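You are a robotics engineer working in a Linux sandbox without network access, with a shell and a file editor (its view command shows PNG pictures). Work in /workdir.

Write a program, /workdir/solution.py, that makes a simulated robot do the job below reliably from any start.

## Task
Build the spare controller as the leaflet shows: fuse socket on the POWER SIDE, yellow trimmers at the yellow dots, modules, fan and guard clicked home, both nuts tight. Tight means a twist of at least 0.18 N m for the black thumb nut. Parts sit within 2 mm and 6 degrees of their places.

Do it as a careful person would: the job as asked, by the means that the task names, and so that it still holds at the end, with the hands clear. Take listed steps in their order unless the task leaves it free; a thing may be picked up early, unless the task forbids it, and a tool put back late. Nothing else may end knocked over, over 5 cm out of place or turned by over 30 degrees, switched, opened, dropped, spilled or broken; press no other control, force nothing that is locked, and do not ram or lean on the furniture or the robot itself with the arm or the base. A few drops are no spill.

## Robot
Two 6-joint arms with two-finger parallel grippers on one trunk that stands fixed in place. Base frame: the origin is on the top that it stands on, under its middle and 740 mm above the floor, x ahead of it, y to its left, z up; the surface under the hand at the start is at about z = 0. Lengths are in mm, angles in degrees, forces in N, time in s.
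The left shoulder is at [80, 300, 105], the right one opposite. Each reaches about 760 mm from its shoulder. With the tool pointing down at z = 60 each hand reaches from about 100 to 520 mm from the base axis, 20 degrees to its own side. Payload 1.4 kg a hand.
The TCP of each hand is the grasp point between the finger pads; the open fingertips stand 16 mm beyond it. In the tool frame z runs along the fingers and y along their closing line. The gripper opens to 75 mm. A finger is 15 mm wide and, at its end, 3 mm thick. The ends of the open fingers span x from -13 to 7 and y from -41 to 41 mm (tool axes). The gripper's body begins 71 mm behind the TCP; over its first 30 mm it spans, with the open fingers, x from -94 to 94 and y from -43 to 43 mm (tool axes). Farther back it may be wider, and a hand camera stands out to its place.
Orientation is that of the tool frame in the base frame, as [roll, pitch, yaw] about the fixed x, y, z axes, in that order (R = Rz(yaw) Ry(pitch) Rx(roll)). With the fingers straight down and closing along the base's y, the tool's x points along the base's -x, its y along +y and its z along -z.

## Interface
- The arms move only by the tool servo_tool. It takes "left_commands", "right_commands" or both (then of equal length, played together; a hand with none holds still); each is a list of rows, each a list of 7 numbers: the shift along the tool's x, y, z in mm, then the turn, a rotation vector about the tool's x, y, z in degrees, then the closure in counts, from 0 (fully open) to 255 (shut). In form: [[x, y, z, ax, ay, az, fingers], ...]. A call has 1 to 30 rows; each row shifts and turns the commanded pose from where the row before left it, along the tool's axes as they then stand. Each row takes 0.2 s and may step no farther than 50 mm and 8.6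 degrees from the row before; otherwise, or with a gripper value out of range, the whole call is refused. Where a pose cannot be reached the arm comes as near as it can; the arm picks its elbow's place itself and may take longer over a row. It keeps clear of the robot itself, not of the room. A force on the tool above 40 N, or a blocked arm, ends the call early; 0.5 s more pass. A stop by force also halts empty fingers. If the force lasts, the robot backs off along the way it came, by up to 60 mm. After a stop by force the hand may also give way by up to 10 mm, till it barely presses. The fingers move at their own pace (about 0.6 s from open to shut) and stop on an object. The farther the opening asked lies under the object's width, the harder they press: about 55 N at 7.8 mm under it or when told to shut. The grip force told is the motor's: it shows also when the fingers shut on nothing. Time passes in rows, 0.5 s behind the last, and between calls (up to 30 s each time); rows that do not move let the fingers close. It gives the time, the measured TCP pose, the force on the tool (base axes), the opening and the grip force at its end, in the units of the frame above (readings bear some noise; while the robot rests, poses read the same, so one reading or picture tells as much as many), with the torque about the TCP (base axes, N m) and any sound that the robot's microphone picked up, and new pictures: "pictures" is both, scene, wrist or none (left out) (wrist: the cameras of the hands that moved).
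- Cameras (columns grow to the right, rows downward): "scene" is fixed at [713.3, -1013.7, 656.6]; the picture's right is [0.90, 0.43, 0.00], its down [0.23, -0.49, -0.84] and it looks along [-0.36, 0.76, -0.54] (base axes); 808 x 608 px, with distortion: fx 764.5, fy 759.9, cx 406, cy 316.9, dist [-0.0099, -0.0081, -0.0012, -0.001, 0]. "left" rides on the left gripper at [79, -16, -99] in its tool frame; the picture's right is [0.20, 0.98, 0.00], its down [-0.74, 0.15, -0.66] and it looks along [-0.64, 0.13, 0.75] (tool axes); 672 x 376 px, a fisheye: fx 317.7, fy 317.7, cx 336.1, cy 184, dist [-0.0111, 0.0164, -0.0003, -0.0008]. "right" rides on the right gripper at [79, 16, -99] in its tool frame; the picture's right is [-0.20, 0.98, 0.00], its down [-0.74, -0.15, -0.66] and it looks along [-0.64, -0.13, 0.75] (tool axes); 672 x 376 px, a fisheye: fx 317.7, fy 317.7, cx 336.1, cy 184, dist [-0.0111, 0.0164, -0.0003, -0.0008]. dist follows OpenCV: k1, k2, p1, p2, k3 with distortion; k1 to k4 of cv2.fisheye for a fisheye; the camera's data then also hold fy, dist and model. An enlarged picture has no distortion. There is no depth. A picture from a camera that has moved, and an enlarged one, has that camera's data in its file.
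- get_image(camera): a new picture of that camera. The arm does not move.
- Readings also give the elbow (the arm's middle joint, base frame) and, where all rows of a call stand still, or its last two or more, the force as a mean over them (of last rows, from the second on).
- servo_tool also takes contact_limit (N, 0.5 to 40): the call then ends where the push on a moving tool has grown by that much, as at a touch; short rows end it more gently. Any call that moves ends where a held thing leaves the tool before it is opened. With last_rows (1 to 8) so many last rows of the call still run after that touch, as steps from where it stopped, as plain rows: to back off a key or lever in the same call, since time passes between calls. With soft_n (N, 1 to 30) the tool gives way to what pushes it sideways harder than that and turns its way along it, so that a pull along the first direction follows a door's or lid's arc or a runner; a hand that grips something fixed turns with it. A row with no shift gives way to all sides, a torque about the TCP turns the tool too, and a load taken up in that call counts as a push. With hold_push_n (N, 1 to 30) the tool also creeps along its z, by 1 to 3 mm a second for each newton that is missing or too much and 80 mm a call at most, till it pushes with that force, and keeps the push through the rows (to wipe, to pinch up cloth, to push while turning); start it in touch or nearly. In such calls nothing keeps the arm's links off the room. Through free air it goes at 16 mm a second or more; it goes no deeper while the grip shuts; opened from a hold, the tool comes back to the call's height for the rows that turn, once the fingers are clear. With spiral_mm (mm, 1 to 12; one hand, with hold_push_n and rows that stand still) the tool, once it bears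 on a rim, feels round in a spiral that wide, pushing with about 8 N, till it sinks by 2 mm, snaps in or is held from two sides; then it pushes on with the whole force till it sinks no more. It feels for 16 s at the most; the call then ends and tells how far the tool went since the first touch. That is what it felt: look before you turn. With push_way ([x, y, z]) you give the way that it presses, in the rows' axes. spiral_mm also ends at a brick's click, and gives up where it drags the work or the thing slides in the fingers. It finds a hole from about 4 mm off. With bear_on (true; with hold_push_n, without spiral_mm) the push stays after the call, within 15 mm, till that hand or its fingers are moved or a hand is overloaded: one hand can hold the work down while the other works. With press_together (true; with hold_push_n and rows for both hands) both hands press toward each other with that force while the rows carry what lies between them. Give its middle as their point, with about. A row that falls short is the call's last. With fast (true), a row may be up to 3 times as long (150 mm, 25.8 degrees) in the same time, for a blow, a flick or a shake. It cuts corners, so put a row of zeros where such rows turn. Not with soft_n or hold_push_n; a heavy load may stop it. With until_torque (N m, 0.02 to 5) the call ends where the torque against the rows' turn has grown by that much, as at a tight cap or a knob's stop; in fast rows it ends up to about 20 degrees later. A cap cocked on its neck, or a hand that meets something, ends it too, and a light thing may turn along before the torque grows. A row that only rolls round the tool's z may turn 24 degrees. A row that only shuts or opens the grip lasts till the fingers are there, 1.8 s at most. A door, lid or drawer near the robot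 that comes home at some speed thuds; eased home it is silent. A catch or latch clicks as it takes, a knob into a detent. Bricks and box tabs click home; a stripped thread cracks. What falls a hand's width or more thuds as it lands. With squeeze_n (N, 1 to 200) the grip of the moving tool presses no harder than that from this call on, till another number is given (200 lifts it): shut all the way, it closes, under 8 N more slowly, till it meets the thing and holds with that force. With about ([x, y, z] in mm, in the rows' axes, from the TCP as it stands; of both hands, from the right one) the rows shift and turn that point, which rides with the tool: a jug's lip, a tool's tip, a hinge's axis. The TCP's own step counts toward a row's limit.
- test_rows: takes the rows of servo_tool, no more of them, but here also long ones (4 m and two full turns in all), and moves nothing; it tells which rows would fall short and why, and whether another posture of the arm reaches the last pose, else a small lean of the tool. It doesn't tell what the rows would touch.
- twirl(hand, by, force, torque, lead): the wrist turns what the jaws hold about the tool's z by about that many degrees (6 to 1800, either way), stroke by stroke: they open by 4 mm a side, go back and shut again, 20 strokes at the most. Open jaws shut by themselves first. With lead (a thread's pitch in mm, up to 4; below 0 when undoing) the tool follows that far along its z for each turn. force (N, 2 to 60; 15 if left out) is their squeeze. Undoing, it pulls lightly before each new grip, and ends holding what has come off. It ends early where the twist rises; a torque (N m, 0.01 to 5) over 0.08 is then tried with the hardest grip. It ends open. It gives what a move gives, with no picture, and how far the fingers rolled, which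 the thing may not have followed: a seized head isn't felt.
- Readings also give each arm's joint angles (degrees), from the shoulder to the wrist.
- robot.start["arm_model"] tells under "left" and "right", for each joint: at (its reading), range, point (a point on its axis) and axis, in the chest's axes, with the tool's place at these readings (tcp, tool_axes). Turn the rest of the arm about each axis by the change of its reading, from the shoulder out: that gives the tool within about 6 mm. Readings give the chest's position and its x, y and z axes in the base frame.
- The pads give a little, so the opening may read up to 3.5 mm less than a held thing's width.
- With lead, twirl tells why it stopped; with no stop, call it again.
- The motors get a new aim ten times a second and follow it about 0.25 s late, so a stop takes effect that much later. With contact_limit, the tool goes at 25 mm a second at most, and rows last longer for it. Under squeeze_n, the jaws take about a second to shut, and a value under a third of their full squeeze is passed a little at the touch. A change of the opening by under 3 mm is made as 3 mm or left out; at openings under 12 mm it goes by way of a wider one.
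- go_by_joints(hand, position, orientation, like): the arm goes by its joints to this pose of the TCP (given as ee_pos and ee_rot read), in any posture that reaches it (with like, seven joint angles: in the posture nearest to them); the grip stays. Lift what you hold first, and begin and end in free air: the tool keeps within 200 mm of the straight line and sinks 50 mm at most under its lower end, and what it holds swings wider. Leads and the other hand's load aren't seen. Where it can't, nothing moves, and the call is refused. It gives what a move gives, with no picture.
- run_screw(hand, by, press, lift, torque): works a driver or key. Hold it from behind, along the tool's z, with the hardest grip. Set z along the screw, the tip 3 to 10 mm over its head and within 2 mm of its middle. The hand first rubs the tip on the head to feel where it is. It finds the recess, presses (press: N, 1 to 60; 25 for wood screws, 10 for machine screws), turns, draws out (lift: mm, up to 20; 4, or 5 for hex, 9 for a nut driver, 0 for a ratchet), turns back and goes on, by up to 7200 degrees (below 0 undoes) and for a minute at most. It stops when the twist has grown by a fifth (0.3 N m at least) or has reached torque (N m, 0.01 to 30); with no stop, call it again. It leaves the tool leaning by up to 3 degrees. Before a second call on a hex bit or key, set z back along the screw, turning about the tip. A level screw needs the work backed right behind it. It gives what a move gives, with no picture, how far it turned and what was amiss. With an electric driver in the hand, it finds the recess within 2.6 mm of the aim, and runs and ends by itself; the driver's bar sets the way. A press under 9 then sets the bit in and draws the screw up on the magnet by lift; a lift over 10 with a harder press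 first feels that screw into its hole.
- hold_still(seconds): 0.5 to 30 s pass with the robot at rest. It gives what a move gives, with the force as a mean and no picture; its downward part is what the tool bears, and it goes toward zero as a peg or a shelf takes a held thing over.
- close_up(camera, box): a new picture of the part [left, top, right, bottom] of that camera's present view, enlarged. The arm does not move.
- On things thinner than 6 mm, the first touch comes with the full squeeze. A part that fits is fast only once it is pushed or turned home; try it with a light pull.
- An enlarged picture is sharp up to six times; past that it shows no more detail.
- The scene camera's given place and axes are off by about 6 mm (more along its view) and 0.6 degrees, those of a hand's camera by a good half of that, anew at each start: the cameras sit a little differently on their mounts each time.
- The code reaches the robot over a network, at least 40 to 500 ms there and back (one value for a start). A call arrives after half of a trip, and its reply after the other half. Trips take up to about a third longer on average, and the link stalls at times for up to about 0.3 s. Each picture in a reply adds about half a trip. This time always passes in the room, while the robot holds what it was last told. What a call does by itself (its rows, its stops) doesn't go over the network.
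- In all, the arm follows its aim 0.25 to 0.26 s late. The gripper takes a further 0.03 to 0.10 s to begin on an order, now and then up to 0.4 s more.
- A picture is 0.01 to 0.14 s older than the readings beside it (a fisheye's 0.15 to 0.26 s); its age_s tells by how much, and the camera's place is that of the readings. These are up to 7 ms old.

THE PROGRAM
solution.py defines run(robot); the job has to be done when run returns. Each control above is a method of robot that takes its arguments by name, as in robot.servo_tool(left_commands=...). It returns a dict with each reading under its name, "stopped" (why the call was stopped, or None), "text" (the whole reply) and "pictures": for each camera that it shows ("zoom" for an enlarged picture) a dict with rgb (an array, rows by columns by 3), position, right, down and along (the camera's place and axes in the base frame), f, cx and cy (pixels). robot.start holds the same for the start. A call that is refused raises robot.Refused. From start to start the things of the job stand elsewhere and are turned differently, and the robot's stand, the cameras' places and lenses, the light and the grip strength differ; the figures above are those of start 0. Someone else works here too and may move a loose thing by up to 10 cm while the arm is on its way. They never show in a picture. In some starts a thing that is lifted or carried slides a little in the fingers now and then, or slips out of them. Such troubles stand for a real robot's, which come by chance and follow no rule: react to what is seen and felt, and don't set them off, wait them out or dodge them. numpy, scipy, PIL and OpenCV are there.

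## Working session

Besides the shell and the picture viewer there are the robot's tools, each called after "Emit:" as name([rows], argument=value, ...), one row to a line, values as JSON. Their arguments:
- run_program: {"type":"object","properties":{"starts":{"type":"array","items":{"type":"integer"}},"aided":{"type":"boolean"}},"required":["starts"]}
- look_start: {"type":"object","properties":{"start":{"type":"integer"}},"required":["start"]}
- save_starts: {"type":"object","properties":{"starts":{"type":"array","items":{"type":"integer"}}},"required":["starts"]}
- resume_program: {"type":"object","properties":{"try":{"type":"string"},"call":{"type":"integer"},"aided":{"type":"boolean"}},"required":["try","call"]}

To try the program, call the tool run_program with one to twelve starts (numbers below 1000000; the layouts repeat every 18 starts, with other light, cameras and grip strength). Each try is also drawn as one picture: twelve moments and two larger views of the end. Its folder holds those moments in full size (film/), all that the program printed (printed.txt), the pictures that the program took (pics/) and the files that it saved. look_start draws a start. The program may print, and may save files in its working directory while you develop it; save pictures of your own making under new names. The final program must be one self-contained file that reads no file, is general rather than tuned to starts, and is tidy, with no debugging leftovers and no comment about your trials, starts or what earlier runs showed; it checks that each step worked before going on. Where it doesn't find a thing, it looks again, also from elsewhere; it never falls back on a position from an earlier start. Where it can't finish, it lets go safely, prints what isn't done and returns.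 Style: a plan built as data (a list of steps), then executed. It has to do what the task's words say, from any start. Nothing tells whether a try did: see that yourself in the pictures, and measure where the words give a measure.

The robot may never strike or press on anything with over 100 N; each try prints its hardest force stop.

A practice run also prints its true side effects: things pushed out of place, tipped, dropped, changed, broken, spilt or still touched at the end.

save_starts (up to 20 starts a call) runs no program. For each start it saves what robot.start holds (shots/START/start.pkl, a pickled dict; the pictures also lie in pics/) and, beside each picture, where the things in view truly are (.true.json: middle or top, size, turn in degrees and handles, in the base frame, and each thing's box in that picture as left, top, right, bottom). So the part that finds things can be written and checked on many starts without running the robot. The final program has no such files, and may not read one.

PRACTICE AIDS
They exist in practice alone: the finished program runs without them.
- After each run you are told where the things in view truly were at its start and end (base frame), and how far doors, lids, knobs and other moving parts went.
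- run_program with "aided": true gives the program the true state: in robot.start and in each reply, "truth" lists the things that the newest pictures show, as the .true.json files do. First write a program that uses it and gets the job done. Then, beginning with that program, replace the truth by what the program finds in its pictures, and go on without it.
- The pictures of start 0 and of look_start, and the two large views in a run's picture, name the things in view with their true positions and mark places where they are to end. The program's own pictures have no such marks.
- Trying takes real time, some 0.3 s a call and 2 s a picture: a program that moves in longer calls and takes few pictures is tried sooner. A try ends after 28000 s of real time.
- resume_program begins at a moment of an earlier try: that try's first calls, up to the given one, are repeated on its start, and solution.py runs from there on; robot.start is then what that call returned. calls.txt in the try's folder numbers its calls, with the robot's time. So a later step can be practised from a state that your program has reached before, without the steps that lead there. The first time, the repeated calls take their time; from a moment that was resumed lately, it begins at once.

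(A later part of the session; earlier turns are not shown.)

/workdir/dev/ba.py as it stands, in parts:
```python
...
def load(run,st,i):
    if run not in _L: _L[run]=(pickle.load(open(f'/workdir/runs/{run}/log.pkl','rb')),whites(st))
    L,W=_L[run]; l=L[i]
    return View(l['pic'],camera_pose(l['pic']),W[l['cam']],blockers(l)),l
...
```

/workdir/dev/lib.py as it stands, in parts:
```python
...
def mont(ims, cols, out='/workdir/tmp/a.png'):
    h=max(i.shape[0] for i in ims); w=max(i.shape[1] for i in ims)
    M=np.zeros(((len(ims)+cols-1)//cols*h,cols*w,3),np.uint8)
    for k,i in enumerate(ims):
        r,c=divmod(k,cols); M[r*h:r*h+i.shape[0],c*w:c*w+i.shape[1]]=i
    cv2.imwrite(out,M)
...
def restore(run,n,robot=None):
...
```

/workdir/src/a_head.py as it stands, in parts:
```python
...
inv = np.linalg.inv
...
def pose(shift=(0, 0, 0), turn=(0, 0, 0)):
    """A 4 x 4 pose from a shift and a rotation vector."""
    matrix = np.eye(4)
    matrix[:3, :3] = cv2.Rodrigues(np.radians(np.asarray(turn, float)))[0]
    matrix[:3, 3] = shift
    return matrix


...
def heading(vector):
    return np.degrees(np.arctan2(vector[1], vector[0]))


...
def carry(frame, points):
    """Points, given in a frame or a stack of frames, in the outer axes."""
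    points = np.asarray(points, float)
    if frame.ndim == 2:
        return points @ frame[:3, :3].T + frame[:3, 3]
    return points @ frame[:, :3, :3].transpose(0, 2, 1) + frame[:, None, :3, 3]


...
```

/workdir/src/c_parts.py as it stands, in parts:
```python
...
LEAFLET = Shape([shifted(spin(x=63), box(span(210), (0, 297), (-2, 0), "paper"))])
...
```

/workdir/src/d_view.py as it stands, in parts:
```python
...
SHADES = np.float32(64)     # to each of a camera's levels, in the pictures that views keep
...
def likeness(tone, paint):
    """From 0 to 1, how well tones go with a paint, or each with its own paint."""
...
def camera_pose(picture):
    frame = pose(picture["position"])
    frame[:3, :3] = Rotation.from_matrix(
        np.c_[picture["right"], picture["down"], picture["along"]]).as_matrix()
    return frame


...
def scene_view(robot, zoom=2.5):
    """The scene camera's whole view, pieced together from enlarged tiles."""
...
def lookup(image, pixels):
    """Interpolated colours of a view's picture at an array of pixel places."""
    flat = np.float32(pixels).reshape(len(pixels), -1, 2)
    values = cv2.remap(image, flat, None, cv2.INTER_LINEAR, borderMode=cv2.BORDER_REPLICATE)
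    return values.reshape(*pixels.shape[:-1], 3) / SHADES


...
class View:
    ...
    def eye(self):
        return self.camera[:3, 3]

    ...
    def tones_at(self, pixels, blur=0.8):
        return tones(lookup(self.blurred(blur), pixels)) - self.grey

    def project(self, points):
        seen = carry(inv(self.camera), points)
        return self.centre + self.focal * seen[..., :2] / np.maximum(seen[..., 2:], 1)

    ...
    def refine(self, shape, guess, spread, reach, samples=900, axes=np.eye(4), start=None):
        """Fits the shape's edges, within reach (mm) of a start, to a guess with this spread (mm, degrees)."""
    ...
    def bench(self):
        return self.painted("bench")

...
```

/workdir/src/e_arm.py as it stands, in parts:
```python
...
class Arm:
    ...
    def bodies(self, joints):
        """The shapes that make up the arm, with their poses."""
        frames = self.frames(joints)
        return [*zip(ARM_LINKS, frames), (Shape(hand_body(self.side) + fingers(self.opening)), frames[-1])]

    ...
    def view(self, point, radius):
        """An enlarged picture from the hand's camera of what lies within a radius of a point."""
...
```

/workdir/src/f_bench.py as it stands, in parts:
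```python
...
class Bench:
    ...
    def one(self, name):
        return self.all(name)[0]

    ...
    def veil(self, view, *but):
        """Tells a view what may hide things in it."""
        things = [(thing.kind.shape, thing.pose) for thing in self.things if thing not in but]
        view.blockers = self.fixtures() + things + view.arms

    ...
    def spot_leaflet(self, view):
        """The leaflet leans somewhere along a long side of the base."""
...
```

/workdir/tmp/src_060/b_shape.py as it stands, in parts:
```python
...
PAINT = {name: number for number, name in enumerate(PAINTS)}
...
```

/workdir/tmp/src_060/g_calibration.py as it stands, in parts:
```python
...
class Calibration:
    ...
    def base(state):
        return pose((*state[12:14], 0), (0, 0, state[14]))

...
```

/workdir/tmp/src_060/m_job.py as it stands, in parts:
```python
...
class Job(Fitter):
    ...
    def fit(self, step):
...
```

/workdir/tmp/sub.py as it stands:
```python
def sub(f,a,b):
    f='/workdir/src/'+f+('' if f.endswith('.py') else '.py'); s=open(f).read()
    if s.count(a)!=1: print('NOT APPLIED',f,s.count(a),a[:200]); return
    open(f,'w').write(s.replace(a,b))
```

```bash
cd /workdir && cat > tmp/h5.py <<'E'
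import sys; sys.path.insert(0,'/workdir/dev')
from lib import *
rows=[]
for run in sorted(glob.glob('/workdir/runs/0[456]*')):
    s=int(run.split('start')[-1])
    if os.path.exists(run+'/c'):
        cs=sorted(int(f[:-4]) for f in os.listdir(run+'/c'))
        if not cs: continue
        try:
            job=restore(os.path.basename(run),cs[0]); l=job.bench.one('leaflet').pose; b=job.bench.one('base')
        except Exception as e: continue
        lev=pose(b.middle*(1,1,0),(0,0,heading(b.pose[:3,0])))
        r=inv(lev)@l
        if r[1,3]<0: r=pose((0,0,0),(0,0,180))@r
        rows.append((s%18,os.path.basename(run),np.round(r[:2,3]),round(heading(r[:3,0]),1)))
for r in sorted(rows,key=lambda r:r[:2]): print(*r)
E
timeout 200 python tmp/h5.py; sed -n 50,100p src/j_look.py; grep -n "LEAFLET\|BACKDROP" -A3 src/c_parts.py | head -40
```

```text
0 040_start36 [  3. 222.] -0.0
0 044_start54 [ 18. 180.] -3.2
0 045_start72 [ -1. 225.] 0.8
0 046_start90 [ -2. 229.] 0.3
0 050_start144 [ -7. 218.] -0.3
0 055_start0 [ 38. 174.] -4.0
0 062_start0 [ 38. 174.] -4.1
1 041_start19 [  0. 223.] -0.0
1 044_start55 [ -1. 226.] -0.2
1 046_start91 [ -2. 223.] -0.2
1 054_start145 [ -0. 227.] 0.7
1 062_start1 [ -3. 226.] 0.3
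2 041_start20 [  9. 222.] -1.1
2 045_start74 [ 10. 222.] -1.6
2 046_start92 [ 13. 222.] -2.1
2 048_start92 [ 13. 222.] -2.1
2 054_start146 [ 11. 222.] -1.6
3 041_start21 [ 14. 232.] 0.7
3 043_start39 [ -0. 232.] 1.9
3 044_start57 [  3. 232.] 1.9
3 045_start75 [ -3. 233.] 1.8
3 046_start93 [ 11. 231.] 1.0
3 050_start129 [  1. 230.] 1.1
3 054_start147 [ 13. 234.] 1.2
3 062_start3 [  3. 228.] 0.7
4 041_start40 [  5. 232.] -0.8
4 045_start76 [  3. 227.] -1.4
4 046_start94 [-11. 206.] 1.7
4 051_start130 [  2. 226.] -1.0
4 055_start4 [  7. 224.] -2.1
4 056_start4 [  7. 224.] -2.1
4 061_start4 [  6. 223.] 0.9
5 041_start23 [  0. 220.] 2.5
5 043_start41 [  2. 220.] 1.6
5 044_start59 [  1. 220.] 2.3
5 046_start95 [ -0. 222.] 2.3
5 051_start131 [ -1. 221.] 2.8
5 054_start149 [  4. 220.] 1.7
5 056_start5 [  2. 221.] 1.8
5 059_start5 [  2. 221.] 1.8
5 061_start5 [  2. 221.] 1.8
6 041_start24 [ -0. 223.] -0.0
6 045_start78 [  5. 224.] -0.7
6 046_start96 [ -0. 225.] 0.2
6 051_start132 [  1. 224.] -0.2
6 062_start6 [ 26. 191.] -3.8
7 041_start25 [  5. 225.] -1.1
7 044_start61 [ -1. 223.] 0.3
7 046_start97 [  3. 223.] -0.8
7 051_start133 [ -3. 225.] 0.9
7 062_start7 [ -7. 224.] 1.7
8 040_start26 [-39. 210.] -0.5
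8 043_start44 [-34. 208.] -1.4
8 045_start80 [-23. 217.] -2.8
8 046_start98 [-39. 209.] -0.7
8 051_start134 [-38. 208.] -1.7
8 055_start8 [-35. 210.] -1.7
9 041_start27 [  0. 221.] 0.1
9 043_start45 [  3. 223.] -0.6
9 045_start81 [  2. 227.] -1.8
9 046_start99 [  2. 224.] -0.0
9 051_start135 [  1. 233.] 0.0
10 042_start28 [  9. 218.] 0.7
10 043_start46 [ 12. 221.] 0.4
10 045_start82 [ 15. 213.] -0.3
10 050_start118 [-26. 201.] 6.9
10 051_start136 [  8. 221.] 0.3
10 061_start10 [ 12. 219.] 0.9
11 042_start29 [  2. 224.] -0.5
11 050_start119 [  1. 226.] -0.7
11 054_start137 [  2. 234.] -4.6
11 054_start155 [ -1. 226.] 0.4
11 055_start11 [ -1. 226.] 0.5
11 056_start11 [ -0. 226.] 0.4
11 061_start11 [ -1. 226.] 0.4
11 062_start11 [ -1. 226.] 0.5
12 040_start30 [ -3. 228.] 0.3
12 044_start66 [  2. 222.] -0.2
12 045_start84 [ -1. 222.] 0.3
12 050_start120 [ -2. 226.] 0.4
12 051_start138 [ -6. 230.] -0.0
12 062_start12 [ -4. 227.] 0.4
13 042_start31 [-42. 224.] 0.2
13 044_start67 [-39. 224.] -0.7
13 050_start121 [-45. 224.] 0.4
13 051_start139 [-60. 239.] 0.2
13 056_start13 [-40. 223.] -1.0
13 058_start13 [-40. 223.] -0.9
13 059_start13 [-39. 223.] -1.0
13 061_start13 [-40. 222.] -0.8
14 042_start32 [  2. 222.] 1.0
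14 044_start68 [ -0. 224.] 0.4
14 050_start122 [ -1. 226.] 0.1
14 054_start140 [ -3. 227.] 0.6
14 055_start14 [ -1. 225.] 0.4
14 061_start14 [ -1. 225.] 0.4
15 043_start33 [ 44. 225.] -1.3
15 045_start87 [ 43. 224.] -0.7
15 050_start123 [ 43. 223.] -0.8
15 054_start141 [ 44. 223.] -1.0
15 062_start15 [ 42. 225.] -0.8
16 043_start34 [  4. 214.] -2.3
16 044_start70 [  6. 213.] -1.9
16 050_start124 [  1. 212.] -1.0
16 054_start142 [  3. 215.] -2.4
16 055_start16 [  0. 213.] -1.1
17 043_start35 [ -7. 227.] 0.3
17 050_start125 [ -5. 225.] 0.8
17 054_start143 [ -0. 224.] 0.1
            self.bench.spot(view, "hood")
            if seen := self.bench.spot(view, "base"):
                return seen
        raise Trouble("the base is not to be seen")

    def spot_all(self, view, close):
        for name in SPOTTING_ORDER:
            self.bench.spot(view, name, close)
        self.bench.chart(view)

    def get_bearings(self):
        """Finds the base, its POWER SIDE, the leaflet and the parts, and makes the cameras agree."""
        self.bench.things, self.scene_error = [], np.eye(4)
        view = self.overview()
        hoods, bases = self.bench.spot(view, "hood"), self.bench.spot(view, "base")
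        seen = (bases or self.sweep_for_base())[0]
        base = self.bench.one("base")
        base.pose, base.seated = pose(seen[:3, 3] * (1, 1, 0), (0, 0, heading(seen[:3, 0]))), True
        self.bench.spot_leaflet(view)
        self.calibration = Calibration(self.arms, base.pose)
        side = self.calibrate(min(self.arms, key=lambda arm: norm(arm.foot - base.middle)))
        if abs(side) < 0.1:
            raise Trouble("the words POWER SIDE are not to be read")
        base.pose, base.error = base.pose @ spin(z=180 * (side < 0)), 1.5
        if bases or hoods:
            mark = base if bases else self.find("hood", base.middle)
            turn = aligning(carry((bases or hoods)[0], 10 * UP) - view.eye, carry(mark.pose, 10 * UP) - view.eye)
            self.scene_error = pose(view.eye) @ turn @ pose(-view.eye)
        view.camera, self.bench.things = self.scene_error @ view.camera, [base]
        self.bench.spot_leaflet(view)
        self.spot_all(view, close=False)
        self.survey(base.middle, 115)
        for name in ("hood", "board"):
            if self.bench.lacks(name):
                self.search(name)

    def calibrate(self, arm):
        """Looks at the work from several sides; tells on which side the base's floor is lettered."""
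        base, sides = self.bench.one("base"), []
        work = max((thing for name in ("base", "board", "hood") for thing in self.bench.all(name)
                    if base.spans(thing.middle) and (thing.seated or thing.error < 2)),
                   key=lambda thing: thing.pose[2, 3])
        for roll, pitch in ((0, 170), (70, 150), (-70, 150), (0, 125), (40, 170), (-40, 135), (0, 150)):
            def liking(joints):
                return (abs(joints[:, 5] - roll) + abs(joints[:, 1:4].sum(1) - pitch)) / 30
            joints = self.vantage(arm, work.pose[:3, 3], 280, liking=liking)
            if joints is None:
                continue
            arm.open_to(30, now=False)
            self.travel(arm, joints)
            if not sides and not arm.find_mount():
65:LEAFLET = Shape([shifted(spin(x=63), box(span(210), (0, 297), (-2, 0), "paper"))])
66-# The room that the leaflet's stand and the wall behind it take up.
67:BACKDROP = Shape([box(span(210), (10 * step, 195), (0, 20 * step + 15), "other") for step in range(14)]
68-                 + [box(span(3000), (200, 600), (0, 1000), "other")])
69-
70-
--
136:    Kind("leaflet", LEAFLET, "paper"),
137-    Kind("tray", TRAY, "wood", 2, floor=8),
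138-    Kind("rail", RAIL, "wood", 2, count=2),
139-    Kind("board", BOARD, "board", propped=aslant(8, 6) + aslant(26, 8) + aslant(47, 2), floor=BOARD_TOP, pinches=(
```

```bash
cd /workdir && cat shots/6/*.true.json 2>/dev/null | head -c 1500; ls shots/6 shots/6/pics; cat dev/lib.py; ls runs/062_start6 runs/062_start6/pics | head -40
```

```text
shots/6:
pics
start.pkl

shots/6/pics:
000_left.json
000_left.png
000_left.true.json
000_right.json
000_right.png
000_right.true.json
000_scene.json
000_scene.png
000_scene.true.json
"""loads the source pieces into one namespace"""
import glob,os,re,time
T0=time.time()
def source(upto='z'):
    return ''.join(open(f).read() for f in sorted(glob.glob('/workdir/src/*.py')) if os.path.basename(f)[0]<=upto)
COUNT=[0]; LAST=[0]; LOG=[]
def DEV(tag,view=None,fits=(),data=None,quiet=False):
    if quiet is None: LAST[0]=data; return
    if tag=='set down': data=np.r_[data,LAST[0]]
    txt=tag+' '+' '.join(f'{f.edges:.2f}x{f.paints:.2f}/{f.shown:.2f}' for s,f in fits if f.spread is not None or len(fits)==1)
    n=COUNT[0]
    if view is not None and not quiet and os.path.basename(os.getcwd())!='workdir':
        os.makedirs('v',exist_ok=True)
        cv2.imwrite(f'v/{n:04d}_{tag.replace(" ","_")}.jpg',draw(view,[(s,f.pose,c) for (s,f),c in zip(fits,[(0,255,255),(0,0,255)]+[(0,255,255)]*20)],1,f'{n} '+txt),[1,88])
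        pickle.dump(dict(n=n,tag=tag,lens=view.lens,camera=view.camera,grey=view.grey,fits=[(NAMEOF.get(id(s)),f.pose) for s,f in fits],blockers=[(NAMEOF.get(id(s),s.solids),p) for s,p in view.blockers if s is not BACKDROP and s is not STAND and s not in ARM_LINKS],jpg=cv2.imencode('.jpg',np.uint8((view.rgb>>6).clip(0,255)),[1,96])[1]),open(f'v/{n:04d}.pkl','wb'))
    line=f'{n} {txt} '+(f'[wall {time.time()-T0:.0f} cpu {time.process_time():.0f} mem {__import__("resource").getrusage(0).ru_maxrss>>10}] ' if tag.startswith('CHECKP') else '')+('' if data is None else data if isinstance(data,str) else np.array2string(np.asarray(data,float),precision=1 if np.abs(data).max()>20 else 2,separator=' '))
    if os.path.basename(os.getcwd())!='workdir': open('log.txt','a').write(line+'\n')
    elif not quiet: print(line)
exec(compile(source(os.environ.get('UPTO','z')),'solution_src','exec'))
import pickle,sys,time,json
np.set_printoptions(precision=2,suppress=True,linewidth=200)
def draw(v,items,sc=1.0,txt=''):
    im=cv2.resize(np.uint8((v.rgb[...,::-1]>>6).clip(0,255)),None,fx=sc,fy=sc,interpolation=cv2.INTER_AREA if sc<1 else cv2.INTER_CUBIC)
    for shape,T,col in items:
        e,s,a,p,_=v.outline(shape,T,2500)
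        if len(e)==0: continue
        px=(v.project(carry(T,shape.edge_points(e,s,carry(inv(T),v.eye))))+.5)*sc-.5
        for u,w in np.round(px).astype(int):
            if 0<=w<im.shape[0] and 0<=u<im.shape[1]: im[w,u]=col
    for k,t in enumerate(txt.split('\n')): cv2.putText(im,t,(3,13+14*k),0,.45,(255,255,255),1)
    return im
def mont(ims, cols, out='/workdir/tmp/a.png'):
    h=max(i.shape[0] for i in ims); w=max(i.shape[1] for i in ims)
    M=np.zeros(((len(ims)+cols-1)//cols*h,cols*w,3),np.uint8)
    for k,i in enumerate(ims):
        r,c=divmod(k,cols); M[r*h:r*h+i.shape[0],c*w:c*w+i.shape[1]]=i
    cv2.imwrite(out,M)
def readT(r,h):
    T=pose(r[h+'_ee_pos']); T[:3,:3]=Rotation.from_euler('xyz',r[h+'_ee_rot'],degrees=True).as_matrix(); return T
def whites(start):
    d=pickle.load(open(f'/workdir/shots/{start}/start.pkl','rb'))
    return {c:grey_tone(p['rgb']) for c,p in d['pictures'].items()}
def truth(start):
    seen={}
    for c in ['scene','left','right']:
        for t in json.load(open(f'/workdir/shots/{start%18}/pics/000_{c}.true.json'))['things']: seen[(t['name'],tuple(t['centre']))]=t
    return list(seen.values())

NAMEOF={id(k.shape):n for n,k in KINDS.items()}
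def load_view(run,n):
    d=pickle.load(open(f'{run}/v/{n:04d}.pkl','rb')); K=d['lens']
    v=View(dict(rgb=cv2.imdecode(d['jpg'],1),f=K[0,0],cx=K[0,2]+.5,cy=K[1,2]+.5),d['camera'],d['grey'])
    v.blockers=[(KINDS[s].shape if isinstance(s,str) else Shape(s),p) for s,p in d['blockers']]
    return v,d['fits']
class Counted:
    """counts the calls, and logs what was heard"""
    def __init__(s,robot): s.robot=robot; s.start=robot.start; s.Refused=robot.Refused
    def __getattr__(s,name):
        f=getattr(s.robot,name)
        def call(**k):
            r=f(**k); COUNT[0]+=1
            open('replies.txt','a').write(f'--- {COUNT[0]} {name} { {a:(b if not a.endswith("commands") else len(b)) for a,b in k.items()} }\n{r["text"]}\n')
            if name not in('close_up','get_image'):
                x=[l for l in r['text'].split('\n') if not re.match(r'(time_s|(left|right)_[a-z_ ]+:|chest|(left|right) joints allow|stops so far)',l) and l.strip()]
                if x or r['stopped']: DEV('   >',data=name+' '+' | '.join(x)[:330]+(f" STOPPED {r['stopped']}"[:150] if r['stopped'] else ''))
            return r
        return call
def trouble_text(e):
    import traceback
    if isinstance(e,Trouble): return str(e)[:200]+' @ '+'>'.join(f.name for f in traceback.extract_tb(e.__traceback__))
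    return 'EXC '+''.join(traceback.format_exception(e))[-1500:]
def checkpoint(job,tag):
    for a in job.arms: a.reply={k:v for k,v in a.reply.items() if k!='pictures'}
    b=job.bench; seen,bare=b.seen,b.bare; b.seen,b.bare=np.packbits(seen),np.packbits(bare)
    j=job.journey
    if not any(a.held for a in job.arms): job.journey=None
    job.was_clicked=job.robot.clicked
    class P(pickle.Pickler):
        def persistent_id(s,o): return o.name if isinstance(o,Kind) else 'LINK' if isinstance(o,Link) else None
    import gzip
    os.makedirs('c',exist_ok=True)
    with gzip.open(f'c/{COUNT[0]}.pkl','wb',1) as f: P(f).dump(job)
    b.seen,b.bare=seen,bare; job.journey=j
    DEV('CHECKPOINT '+tag,data=f"t={max(a.reply['time_s'] for a in job.arms):.0f}")
def restore(run,n,robot=None):
    import gzip
    link=Link(Counted(robot)) if robot else None
    class U(pickle.Unpickler):
        def persistent_load(s,p): return link if p=='LINK' else KINDS[p]
    f=f'/workdir/runs/{run}/c/{n}.pkl'
    job=U(gzip.open(f,'rb') if open(f,'rb').read(2)==b'\x1f\x8b' else open(f,'rb')).load(); b=job.bench; COUNT[0]=n
    b.seen,b.bare=[np.unpackbits(x).reshape(MAP_SIZE[::-1])>0 for x in(b.seen,b.bare)]; job.robot=link
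    for a in job.arms: a.robot=link
    if link: link.clicked=getattr(job,'was_clicked',False)
    for k,v in dict(troubles=0,drags=0,journey=None,offered=None).items():
        if not hasattr(job,k): setattr(job,k,v)
    if not hasattr(job,'scene'): job.scene=pickle.load(open('/workdir/shots/11/start.pkl','rb'))['pictures']['scene']
    return job
def steps_left(job):
    done={n:sum(t.seated for t in job.bench.all(n)) for n in KINDS}; out=[]
    for st in PLAN:
        if done[st.part]: done[st.part]-=1
        else: out.append(st)
    return out
def go_on(job,upto=None):
    for st in steps_left(job)[:upto]:
        if not job.persist(st.title,job.fit,st): print('FAILED',st.title); return False
    return True
runs/062_start6:
c
calls.txt
film
film.png
log.txt
pics
printed.txt
replies.txt
solution.py
v

runs/062_start6/pics:
000_left.json
000_left.png
000_right.json
000_right.png
000_scene.json
000_scene.png
007_scene.json
007_scene.png
008_zoom.json
008_zoom.png
009_zoom.json
009_zoom.png
010_zoom.json
010_zoom.png
011_zoom.json
011_zoom.png
012_zoom.json
012_zoom.png
013_zoom.json
013_zoom.png
014_zoom.json
014_zoom.png
015_zoom.json
015_zoom.png
016_zoom.json
016_zoom.png
023_zoom.json
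```

```bash
cd /workdir && sed -n 1,49p src/j_look.py; grep -n "def refine" -A62 src/d_view.py; grep -n "class Fit" -A25 src/d_view.py
```

```text
# ---------------------------------------------------------------- looking

SPOTTING_ORDER = ("hood", "tray", "board", "rail", "fuse", "terminal block", "driver", "radio", "fan", "guard", "nut")
LOOKOUT = (-15, 71, 83, -16, 86)    # the left arm's joints past the first, for its camera to look down from high up


def lettering(view, base_pose):
    """How much more print the base's floor shows on its -y side than on its +y side."""
    def print_on(side):
        strip = np.stack(np.meshgrid(np.linspace(-36, 36, 144), side * np.linspace(19, 27, 16), [3]), -1)[:, :, 0]
        light = view.tones_at(view.project(carry(base_pose, strip)))[..., 0]
        return np.median(light.reshape(16, 9, 16).std((0, 2)))
    return print_on(-1) - print_on(1)


class Looker(Mover):
    """Keeps the knowledge of the bench up to date."""

    def __init__(self, robot):
        super().__init__(robot)
        self.calibration = None
        self.scene, self.scene_error = robot.start["pictures"]["scene"], np.eye(4)

    def with_arms(self, view):
        for arm in self.arms:
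            view.arms += arm.bodies(arm.joints)
            if arm.held:
                arm.held.pose = arm.tool @ arm.hold
        return view

    def picture(self, arm, point, radius):
        return self.with_arms(arm.view(point, radius))

    def overview(self):
        """The scene camera's view, with the arms turned out of its way."""
        for arm in self.arms:
            self.park(arm)
        view = self.with_arms(scene_view(self.robot))
        view.camera = self.scene_error @ view.camera
        return view

    def sweep_for_base(self):
        """Looks for the base with the hands' cameras, from so high up that this needs no map."""
        for arm, turn in itertools.product(self.arms, (50, 15, -20, -55)):
            self.park(self.other(arm))
            self.park(arm, np.r_[turn, LOOKOUT] * (arm.side, 1, 1, 1, arm.side, arm.side))
            view = self.picture(arm, arm.foot + carry(spin(z=turn * arm.side), (320, 0, 0)), 230)
269:    def refine(self, shape, guess, spread, reach, samples=900, axes=np.eye(4), start=None):
270-        """Fits the shape's edges, within reach (mm) of a start, to a guess with this spread (mm, degrees)."""
271-        pivot, prior = pose(shape.middle), inv(scatter_of(spread, axes) @ scatter_of(spread, axes).T)
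272-        frame, scale = guess if start is None else start, self.scale(carry(guess, shape.middle))
273-        reach = float(np.clip(reach * scale, 3, 48))
274-        for reach in [reach] + [r for r in (28, 14, 7) if r < reach] + [3]:
275-            edge, share, across, paints, shown = self.outline(shape, frame, samples if reach < 4 else min(samples, 350))
276-            if len(edge) < 15:
277-                return Fit(guess)
278-            points = carry(frame, shape.edge_points(edge, share, carry(inv(frame), self.eye)))
279-            pixels = self.project(points)
280-            levers = np.c_[across * self.focal, ((self.centre - pixels) * across).sum(1)] @ self.camera[:3, :3].T
281-            levers /= carry(inv(self.camera), points)[:, 2:]
282-            rates = np.c_[levers, np.radians(np.cross(points - carry(frame, shape.middle), levers))]
283-            worth = np.where(paints[:, 0] != paints[:, 1], 1.0, 0.3)
284-            step, hessian, miss, strength = best_step(
285-                rates, worth, *self.find_edges(pixels, across, paints, reach), reach,
286-                prior, offset(frame @ pivot, guess @ pivot))
287-            frame = nudged(frame @ pivot, step) @ inv(pivot)
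288-        beyond = pixels + max(3, 1.2 * scale) * across * np.where(paints[:, :1] == ANY, -1, 1)
289-        spill = likeness(self.tones_at(beyond), paints.min(1)) * ((paints == ANY).sum(1) == 1)
290-        edges = (abs(miss) < max(1.2, 0.25 * scale)) * np.minimum(strength / 0.45, 1) * (1 - 0.8 * spill)
291-        return Fit(frame, np.average(edges, weights=worth), self.agreement(shape, frame), shown, inv(hessian))
292-
293-    def hunt(self, shape, guess, spread, starts=(), axes=np.eye(4)):
294-        """Refines from many starts, as edges that run side by side lead a single fit astray."""
295-        pivot, scatter, random = pose(shape.middle), scatter_of(spread, axes), np.random.default_rng(0)
296-
297-        def attempt(start):
298-            fit = self.refine(shape, guess, spread, 1.6, 300, axes, start)
299-            stray = np.linalg.solve(scatter, offset(guess @ pivot, fit.pose @ pivot))
300-            return fit.merit - 0.004 * stray @ stray, fit
301-
302-        best = max(map(attempt, [guess, *starts]), key=lambda each: each[0])
303-        for width in np.linspace(1.2, 0.4, 36):
304-            if best[1].edges < (0.92 if width > 0.9 else 0.85):
305-                start = nudged(best[1].pose @ pivot, scatter @ random.normal(size=6) * width) @ inv(pivot)
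306-                best = max(best, attempt(start), key=lambda each: each[0])
307-        return self.refine(shape, guess, spread, 0.5, axes=axes, start=best[1].pose)
308-
309-    def mend(self, shape, fit, spread):
310-        """Tries other distances and leans about one corner at a time, as a poor fit is often right in part."""
311-        random = np.random.default_rng(0)
312-        for _ in range(120):
313-            if 0 < fit.edges < 0.78:
314-                corner = carry(fit.pose, random.choice(shape.corners))
315-                shift = (corner - self.eye) * random.normal(0, 0.04)
316-                start = pose(corner + shift, random.normal(0, 2, 3)) @ pose(-corner) @ fit.pose
317-                fit = max(fit, self.refine(shape, start, spread, 3, 300), key=lambda each: each.merit)
318-        return self.refine(shape, fit.pose, spread, 0.5) if fit.edges else fit
319-
320-    def agreement(self, shape, frame):
321-        """How well the shape's paints show where this pose puts them."""
322-        corners = self.project(carry(frame, shape.corners))
323-        low, high = np.clip([corners.min(0), corners.max(0)], 0, self.size - 1)
324-        pixels = np.stack(np.meshgrid(*np.linspace(low, high, 44).T), -1).reshape(-1, 2)
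325-        depth, face = self.cast(shape, frame, pixels)
326-        shows = (face >= 0) & (shape.paints[face] != ANY)
327-        shows[shows] = ~self.hidden(pixels[shows], depth[shows])
328-        if shows.sum() < 10:
329-            return 0.0
330-        paints = shape.paints[face[shows]]
331-        good = np.minimum(1.5 * likeness(self.tones_at(pixels[shows]), paints), 1)
134:class Fit:
135-    """A shape's pose in a view, with the shares of its edges and paints that bear it out."""
136-    pose: np.ndarray
137-    edges: float = 0.0
138-    paints: float = 0.0
139-    shown: float = 0.0
140-    spread: np.ndarray = None
141-
142-    @property
143-    def score(self):
144-        return self.edges * self.paints
145-
146-    @property
147-    def evidence(self):
148-        """Its score, less for what is hidden of it."""
149-        return self.score * self.shown ** 0.5
150-
151-    @property
152-    def merit(self):
153-        """Its score for a thing that was expected there, whose paints count for less."""
154-        return self.edges * self.paints ** 0.5
155-
156-    @property
157-    def likely(self):
158-        return self.merit > 0.45 or self.score > 0.38 or self.edges > 0.74
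159-
```

```bash
cd /workdir && grep -n "def scene_view" -A32 src/d_view.py; cat > tmp/h6.py <<'E'
import sys; sys.path.insert(0,'/workdir/dev')
from lib import *
ims=[]
for run in ['062_start6','055_start0','046_start94','050_start118','051_start139','051_start134']:
    p='/workdir/runs/'+run
    cs=sorted(int(f[:-4]) for f in os.listdir(p+'/c'))
    job=restore(run,cs[0])
    f=sorted(glob.glob(p+'/pics/*_scene.png'))[1]
    j=json.load(open(f.replace('.png','.json')))
    print(f,j if not ims else '')
    im=cv2.imread(f)
    sc=dict(job.scene) ; sc.update({k:v for k,v in j.items()}); 
    cam=np.eye(4); cam[:3,0],cam[:3,1],cam[:3,2],cam[:3,3]=j['right'],j['down'],j['along'],j['position']
    cam=job.scene_error@cam
    l=job.bench.one('leaflet').pose
    P=carry(inv(cam),carry(l,LEAFLET.corners)); px=P[:,:2]/P[:,2:]*j['f']+(j['cx'],j['cy'])
    cv2.polylines(im,[cv2.convexHull(np.int32(px))],True,(0,0,255),1)
    ims.append(im[:400,100:])
mont(ims,2)
E
timeout 100 python tmp/h6.py
```

```text
63:def scene_view(robot, zoom=2.5):
64-    """The scene camera's whole view, pieced together from enlarged tiles."""
65-    scene = robot.get_image(camera="scene")["pictures"]["scene"]
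66-    size = np.array(scene["rgb"].shape[1::-1])
67-    tile, whole = (size * 0.36).astype(int), np.zeros((*(size[::-1] * zoom).astype(int), 3), np.uint8)
68-    for corner in itertools.product(*np.linspace(0, size - tile, 3).astype(int).T):
69-        part = robot.close_up(camera="scene", box=np.r_[corner, corner + tile].tolist())["pictures"]["zoom"]
70-        gain = np.median(scene["rgb"][corner[1]:, corner[0]:][:tile[1], :tile[0]]) / np.median(part["rgb"])
71-        turn = (inv(camera_pose(scene)) @ camera_pose(part))[:3, :3]
72-        cv2.warpPerspective(cv2.convertScaleAbs(part["rgb"], alpha=gain),
73-                            lens_matrix(scene, zoom) @ turn @ inv(lens_matrix(part)), whole.shape[1::-1],
74-                            whole, cv2.INTER_LINEAR, cv2.BORDER_TRANSPARENT)
75-    grey = grey_tone(scene["rgb"])
76-    picture = {name: scene[name] * zoom for name in ("f", "cx", "cy")}
77-    return View(dict(picture, rgb=evenly_lit(whole, grey)), camera_pose(scene), grey)
78-
79-
80-def scene_detail(robot, scene, point, radius):
81-    """An enlarged picture from the scene camera of what lies within a radius of a point."""
82-    seen, size = carry(inv(camera_pose(scene)), point), np.array(scene["rgb"].shape[1::-1])
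83-    half = int(scene["f"] * radius / seen[2])
84-    middle = np.clip((scene["cx"], scene["cy"]) + scene["f"] * seen[:2] / seen[2], half, size - half).astype(int)
85-    part = robot.close_up(camera="scene", box=np.r_[middle - half, middle + half].tolist())["pictures"]["zoom"]
86-    return View(part, camera_pose(part), exposed(part["rgb"], grey_tone(scene["rgb"])))
87-
88-
89-def lookup(image, pixels):
90-    """Interpolated colours of a view's picture at an array of pixel places."""
91-    flat = np.float32(pixels).reshape(len(pixels), -1, 2)
92-    values = cv2.remap(image, flat, None, cv2.INTER_LINEAR, borderMode=cv2.BORDER_REPLICATE)
93-    return values.reshape(*pixels.shape[:-1], 3) / SHADES
94-
95-
/workdir/runs/062_start6/pics/007_scene.png {'position': [-315.2, -439.1, 779.8], 'right': [0.8553, -0.5181, 0.0], 'down': [-0.2715, -0.4482, -0.8517], 'along': [0.4413, 0.7285, -0.524], 'f': 831.0, 'cx': 406.0, 'cy': 316.9, 'fy': 826.0, 'dist': [-0.0099, -0.0081, -0.0012, -0.001, 0], 'model': 'radial', 'age_s': 0.076}
/workdir/runs/055_start0/pics/007_scene.png 
/workdir/runs/046_start94/pics/007_scene.png 
/workdir/runs/050_start118/pics/007_scene.png 
/workdir/runs/051_start139/pics/007_scene.png 
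/workdir/runs/051_start134/pics/007_scene.png 
```

View /workdir/tmp/a.png

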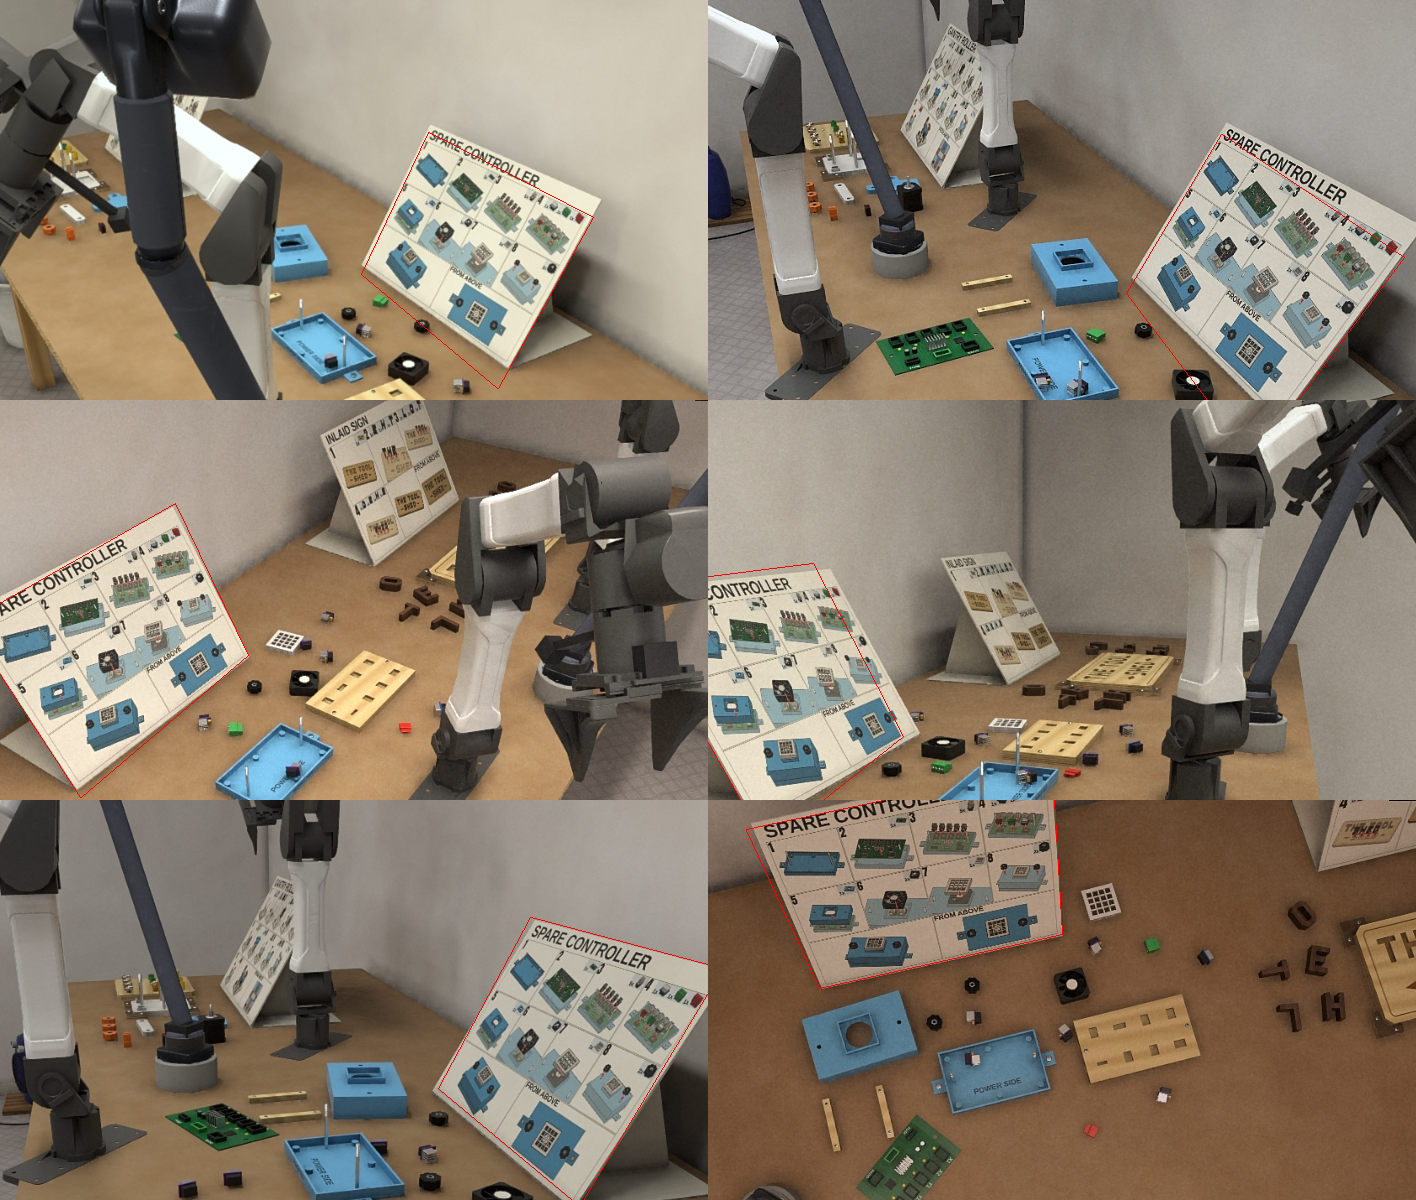

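```bash
cd /workdir && cat > tmp/h7.py <<'E'
import sys; sys.path.insert(0,'/workdir/dev')
from lib import *
class Fake:
    def __init__(s,p):
        f=sorted(glob.glob(p+'/pics/*_scene.png'))[1]; s.n=int(os.path.basename(f)[:3]); s.p=p
    def pic(s,k):
        f=f'{s.p}/pics/{s.n:03d}_{k}'; s.n+=1
        j=json.load(open(f+'.json')); j['rgb']=cv2.imread(f+'.png')[...,::-1].copy(); return {'pictures':{k:j}}
    def get_image(s,**k): return s.pic('scene')
    def close_up(s,**k): return s.pic('zoom')
def rel(b,l):
    r=inv(pose(b.middle*(1,1,0),(0,0,heading(b.pose[:3,0]))))@l
    if r[1,3]<0: r=pose((0,0,0),(0,0,180))@r
    return np.round([*r[:2,3],heading(r[:3,0])],1)
for run in sys.argv[1:]:
    p='/workdir/runs/'+run
    cs=sorted(int(f[:-4]) for f in os.listdir(p+'/c'))
    job=restore(run,cs[0]); b=job.bench; base=b.one('base'); old=b.one('leaflet').pose
    v=scene_view(Fake(p))
    for a in job.arms: v.arms+=a.bodies(a.parked)
    v.camera=job.scene_error@v.camera
    b.things=[base]; t=time.time()
    b.spot_leaflet(v)
    print(int(run.split('start')[1])%18,run,rel(base,old),'->',rel(base,b.one('leaflet').pose),f'{time.time()-t:.1f}s',flush=True)
E
cp -r src tmp/src_062b
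cd tmp && python - <<'E'
from sub import sub
sub('f_bench','''        """The leaflet leans somewhere along a long side of the base."""
        self.veil(view)
''','''        """The leaflet leans somewhere along a long side of the base, and its lower edge borders the bench."""
        def footing(frame):
            edge = np.linspace((-200, 0, 0), (200, 0, 0), 60)
            strips = [edge[:, None] + np.outer((4, 7, 10), way) for way in ((0, -1, 0), (0, 0.45, 0.89))]
            before, behind = (lookup(benches, view.project(carry(frame, strip))) for strip in strips)
            return np.maximum(before - behind, 0).mean()

        self.veil(view)
        benches = np.dstack([np.float32(view.bench) * SHADES] * 3)
''')
sub('f_bench','''        fit = max((view.refine(LEAFLET, guess, (20, 20, 0.1, 0.1, 0.1, 5), 20, 200) for guess in guesses),
                  key=lambda fit: fit.evidence)
''','''        fit = max((view.refine(LEAFLET, guess, (20, 20, 0.1, 0.1, 0.1, 5), reach, 200)
                   for guess in guesses for reach in (8, 20)),
                  key=lambda fit: fit.evidence * (0.2 + footing(fit.pose)))
''')
E
cd ..; grep -n "self.bench\b" src/d_view.py; grep -n "def bench" -B1 -A6 src/d_view.py; grep -n "^def span" -A3 src/*.py
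(timeout 250 python tmp/h7.py 062_start6 055_start0 046_start94 050_start118 051_start139 051_start134 044_start54 054_start137 051_start135 > tmp/o1.txt 2>&1 &
timeout 250 python tmp/h7.py 062_start3 054_start146 061_start5 062_start7 062_start11 062_start12 061_start14 062_start15 055_start16 054_start143 > tmp/o2.txt 2>&1; wait); cat tmp/o1.txt tmp/o2.txt
```

```text
416:        mask = self.painted(kind.key) > np.maximum(self.bench, 0.5)
31-
32:def bench_light(rgb, grey):
33-    """For every eighth pixel: its brightness over the grey's, and whether it has the bench's hue."""
34-    tone = tones(rgb[::8, ::8]) - grey
35-    return tone[..., 0], likeness(tone * (0.2, 1, 1), PAINT["bench"]) > 0.8
36-
37-
38-def exposed(rgb, grey):
--
398-    @cached_property
399:    def bench(self):
400-        return self.painted("bench")
401-
402-    def filtered(self, kind):
403-        """The view in which to look for a kind of part: for a green one, the board is made grey."""
404-        if kind.key != "green":
405-            return self
src/b_shape.py:41:def span(half, middle=0.0):
src/b_shape.py-42-    return middle - half, middle + half
src/b_shape.py-43-
src/b_shape.py-44-
6 062_start6 [ 25.9 190.7  -3.8] -> [  0.4 228.8   0.1] 2.1s
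0 055_start0 [ 38.1 173.9  -4. ] -> [ -0.5 226.3   1.1] 2.6s
4 046_start94 [-10.8 206.1   1.7] -> [-24.4 212.5  -1. ] 2.4s
10 050_start118 [-26.4 200.7   6.9] -> [  8.6 211.9  -0.4] 2.6s
13 051_start139 [-60.4 238.6   0.2] -> [-48.6 226.5   0.2] 2.6s
8 051_start134 [-37.5 207.8  -1.7] -> [-37.5 207.8  -1.7] 2.2s
0 044_start54 [ 17.6 179.9  -3.2] -> [ 33.6 225.4  -0.3] 2.0s
11 054_start137 [  1.9 233.6  -4.6] -> [  1.9 233.7  -4.6] 2.1s
9 051_start135 [  1.1 232.8   0. ] -> [ -1.3 223.3   0. ] 2.2s
3 062_start3 [  2.9 228.3   0.7] -> [  2.9 228.3   0.7] 2.5s
2 054_start146 [ 11.2 222.3  -1.6] -> [ 11.2 222.3  -1.6] 2.1s
Traceback (most recent call last):
  File "/workdir/tmp/h7.py", line 19, in <module>
    v=scene_view(Fake(p))
  File "solution_src", line 464, in scene_view
  File "/workdir/tmp/h7.py", line 10, in close_up
    def close_up(s,**k): return s.pic('zoom')
                                ~~~~~^^^^^^^^
  File "/workdir/tmp/h7.py", line 8, in pic
    j=json.load(open(f+'.json')); j['rgb']=cv2.imread(f+'.png')[...,::-1].copy(); return {'pictures':{k:j}}
                ~~~~^^^^^^^^^^^
FileNotFoundError: [Errno 2] No such file or directory: '/workdir/runs/061_start5/pics/015_zoom.json'
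```

```bash
cd /workdir/tmp && python - <<'E'
from sub import sub
sub('f_bench','''            edge = np.linspace((-200, 0, 0), (200, 0, 0), 60)
            strips = [edge[:, None] + np.outer((4, 7, 10), way) for way in ((0, -1, 0), (0, 0.45, 0.89))]
            before, behind = (lookup(benches, view.project(carry(frame, strip))) for strip in strips)
            return np.maximum(before - behind, 0).mean()

        self.veil(view)
        benches = np.dstack([np.float32(view.bench) * SHADES] * 3)
''','''            along = np.arange(-238, 240, 4)
            strips = [np.outer(along, (1, 0, 0))[:, None] + np.outer((4, 7, 10), way)
                      for way in ((0, -1, 0), (0, 0.45, 0.89))]
            before, behind = (likeness(view.tones_at(view.project(carry(frame, strip))), PAINT["bench"]).mean(1)
                              for strip in strips)
            worth = np.select([abs(along) < 180, abs(along) < 210], [1, 5], -5)
            return max(worth @ np.maximum(before - behind, 0) / worth[worth > 0].sum(), 0)

        self.veil(view)
''')
sub('f_bench','for x in (-40, 0, 40) for y in range(190, 260, 20)]','for x in range(-40, 60, 20) for y in range(190, 260, 20)]')
E
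cd ..; sed -n 1,30p src/d_view.py; grep -n "def tones_at" -A4 src/d_view.py;  grep -n "def painted" -A6 src/d_view.py
(timeout 250 python tmp/h7.py 062_start6 055_start0 046_start94 050_start118 051_start139 051_start134 044_start54 054_start137 051_start135 046_start90 051_start136 051_start130 > tmp/o1.txt 2>&1 &
timeout 250 python tmp/h7.py 062_start3 054_start146 054_start149 062_start7 062_start11 062_start12 054_start140 062_start15 054_start142 054_start143 054_start145 045_start80 > tmp/o2.txt 2>&1; wait); cat tmp/o1.txt tmp/o2.txt
```

```text
# ---------------------------------------------------------------- pictures

SHADES = np.float32(64)     # to each of a camera's levels, in the pictures that views keep


def tones(rgb):
    """Log brightness, redness and blueness."""
    logs = np.log(np.asarray(rgb, np.float32) + 10)
    return np.stack([logs.mean(-1), logs[..., 0] - logs[..., 1], logs[..., 2] - logs[..., 1]], -1)


def grey_tone(rgb):
    """The tone of a grey as bright as the bench, which is the one large brown thing in view."""
    tone = tones(rgb[::4, ::4]).reshape(-1, 3)
    brown = (abs(tone[:, 1] - 0.23) < 0.13) & (abs(tone[:, 2] + 0.3) < 0.15)
    return np.median(tone[brown], 0) + (0, -0.21, 0.25) if brown.mean() > 0.05 else None


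def likeness(tone, paint):
    """From 0 to 1, how well tones go with a paint, or each with its own paint."""
    hue, spread, pale, deep, dark, bright = np.moveaxis(np.float32(list(PAINTS.values()))[paint], -1, 0)
    light, red, blue = np.moveaxis(tone, -1, 0)
    cosine, sine = np.cos(np.radians(hue)), np.sin(np.radians(hue))
    along, across = red * cosine + blue * sine, blue * cosine - red * sine
    glare = np.clip(1.6 * light - 0.15, 0, 0.55) * (pale > 0.24)       # which pales the vivid paints
    nearest = np.clip(along, pale * (1 - glare), deep)
    miss = (across / (0.035 + np.radians(spread) * abs(nearest))) ** 2 + ((along - nearest) / 0.05) ** 2
    return (1 + (miss + ((light - np.clip(light, dark, bright)) / 0.15) ** 2) / 6) ** -2

182:    def tones_at(self, pixels, blur=0.8):
183-        return tones(lookup(self.blurred(blur), pixels)) - self.grey
184-
185-    def project(self, points):
186-        seen = carry(inv(self.camera), points)
393:    def painted(self, paint):
394-        """How well each pixel goes with a paint."""
395-        return np.concatenate([likeness(tones(band / SHADES) - self.grey, PAINT[paint])
396-                               for band in np.array_split(self.blurred(0.8), 20)])
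397-
398-    @cached_property
399-    def bench(self):
6 062_start6 [ 25.9 190.7  -3.8] -> [  0.3 228.8   0.1] 3.4s
0 055_start0 [ 38.1 173.9  -4. ] -> [ -2.4 226.2   1.1] 4.0s
4 046_start94 [-10.8 206.1   1.7] -> [-12.2 212.3  -1. ] 3.8s
10 050_start118 [-26.4 200.7   6.9] -> [  8.6 211.9  -0.4] 4.2s
13 051_start139 [-60.4 238.6   0.2] -> [-48.5 226.5   0.2] 4.3s
8 051_start134 [-37.5 207.8  -1.7] -> [-37.5 207.8  -1.7] 3.7s
0 044_start54 [ 17.6 179.9  -3.2] -> [  5.4 225.6  -0.3] 3.2s
11 054_start137 [  1.9 233.6  -4.6] -> [  1.9 233.7  -4.6] 3.3s
9 051_start135 [  1.1 232.8   0. ] -> [ -1.3 223.3   0. ] 3.6s
0 046_start90 [ -2.3 229.1   0.3] -> [ -2.3 229.1   0.3] 3.5s
10 051_start136 [  8.2 221.2   0.3] -> [  8.2 221.2   0.3] 3.6s
4 051_start130 [  2. 226.  -1.] -> [  2. 226.  -1.] 3.3s
3 062_start3 [  2.9 228.3   0.7] -> [ 13.  228.5   0.7] 3.9s
2 054_start146 [ 11.2 222.3  -1.6] -> [ 11.2 222.3  -1.6] 3.5s
5 054_start149 [  3.6 219.9   1.7] -> [  3.6 219.9   1.7] 3.7s
7 062_start7 [ -7.  224.1   1.7] -> [ -7.  224.1   1.7] 3.8s
11 062_start11 [ -0.8 225.8   0.5] -> [ -0.8 225.8   0.5] 3.5s
12 062_start12 [ -3.7 227.5   0.4] -> [ -3.7 227.5   0.4] 3.8s
14 054_start140 [ -2.8 227.1   0.6] -> [ -2.8 227.1   0.6] 4.1s
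Traceback (most recent call last):
  File "/workdir/tmp/h7.py", line 19, in <module>
    v=scene_view(Fake(p))
  File "solution_src", line 464, in scene_view
  File "/workdir/tmp/h7.py", line 10, in close_up
    def close_up(s,**k): return s.pic('zoom')
                                ~~~~~^^^^^^^^
  File "/workdir/tmp/h7.py", line 8, in pic
    j=json.load(open(f+'.json')); j['rgb']=cv2.imread(f+'.png')[...,::-1].copy(); return {'pictures':{k:j}}
                ~~~~^^^^^^^^^^^
FileNotFoundError: [Errno 2] No such file or directory: '/workdir/runs/062_start15/pics/017_zoom.json'
```

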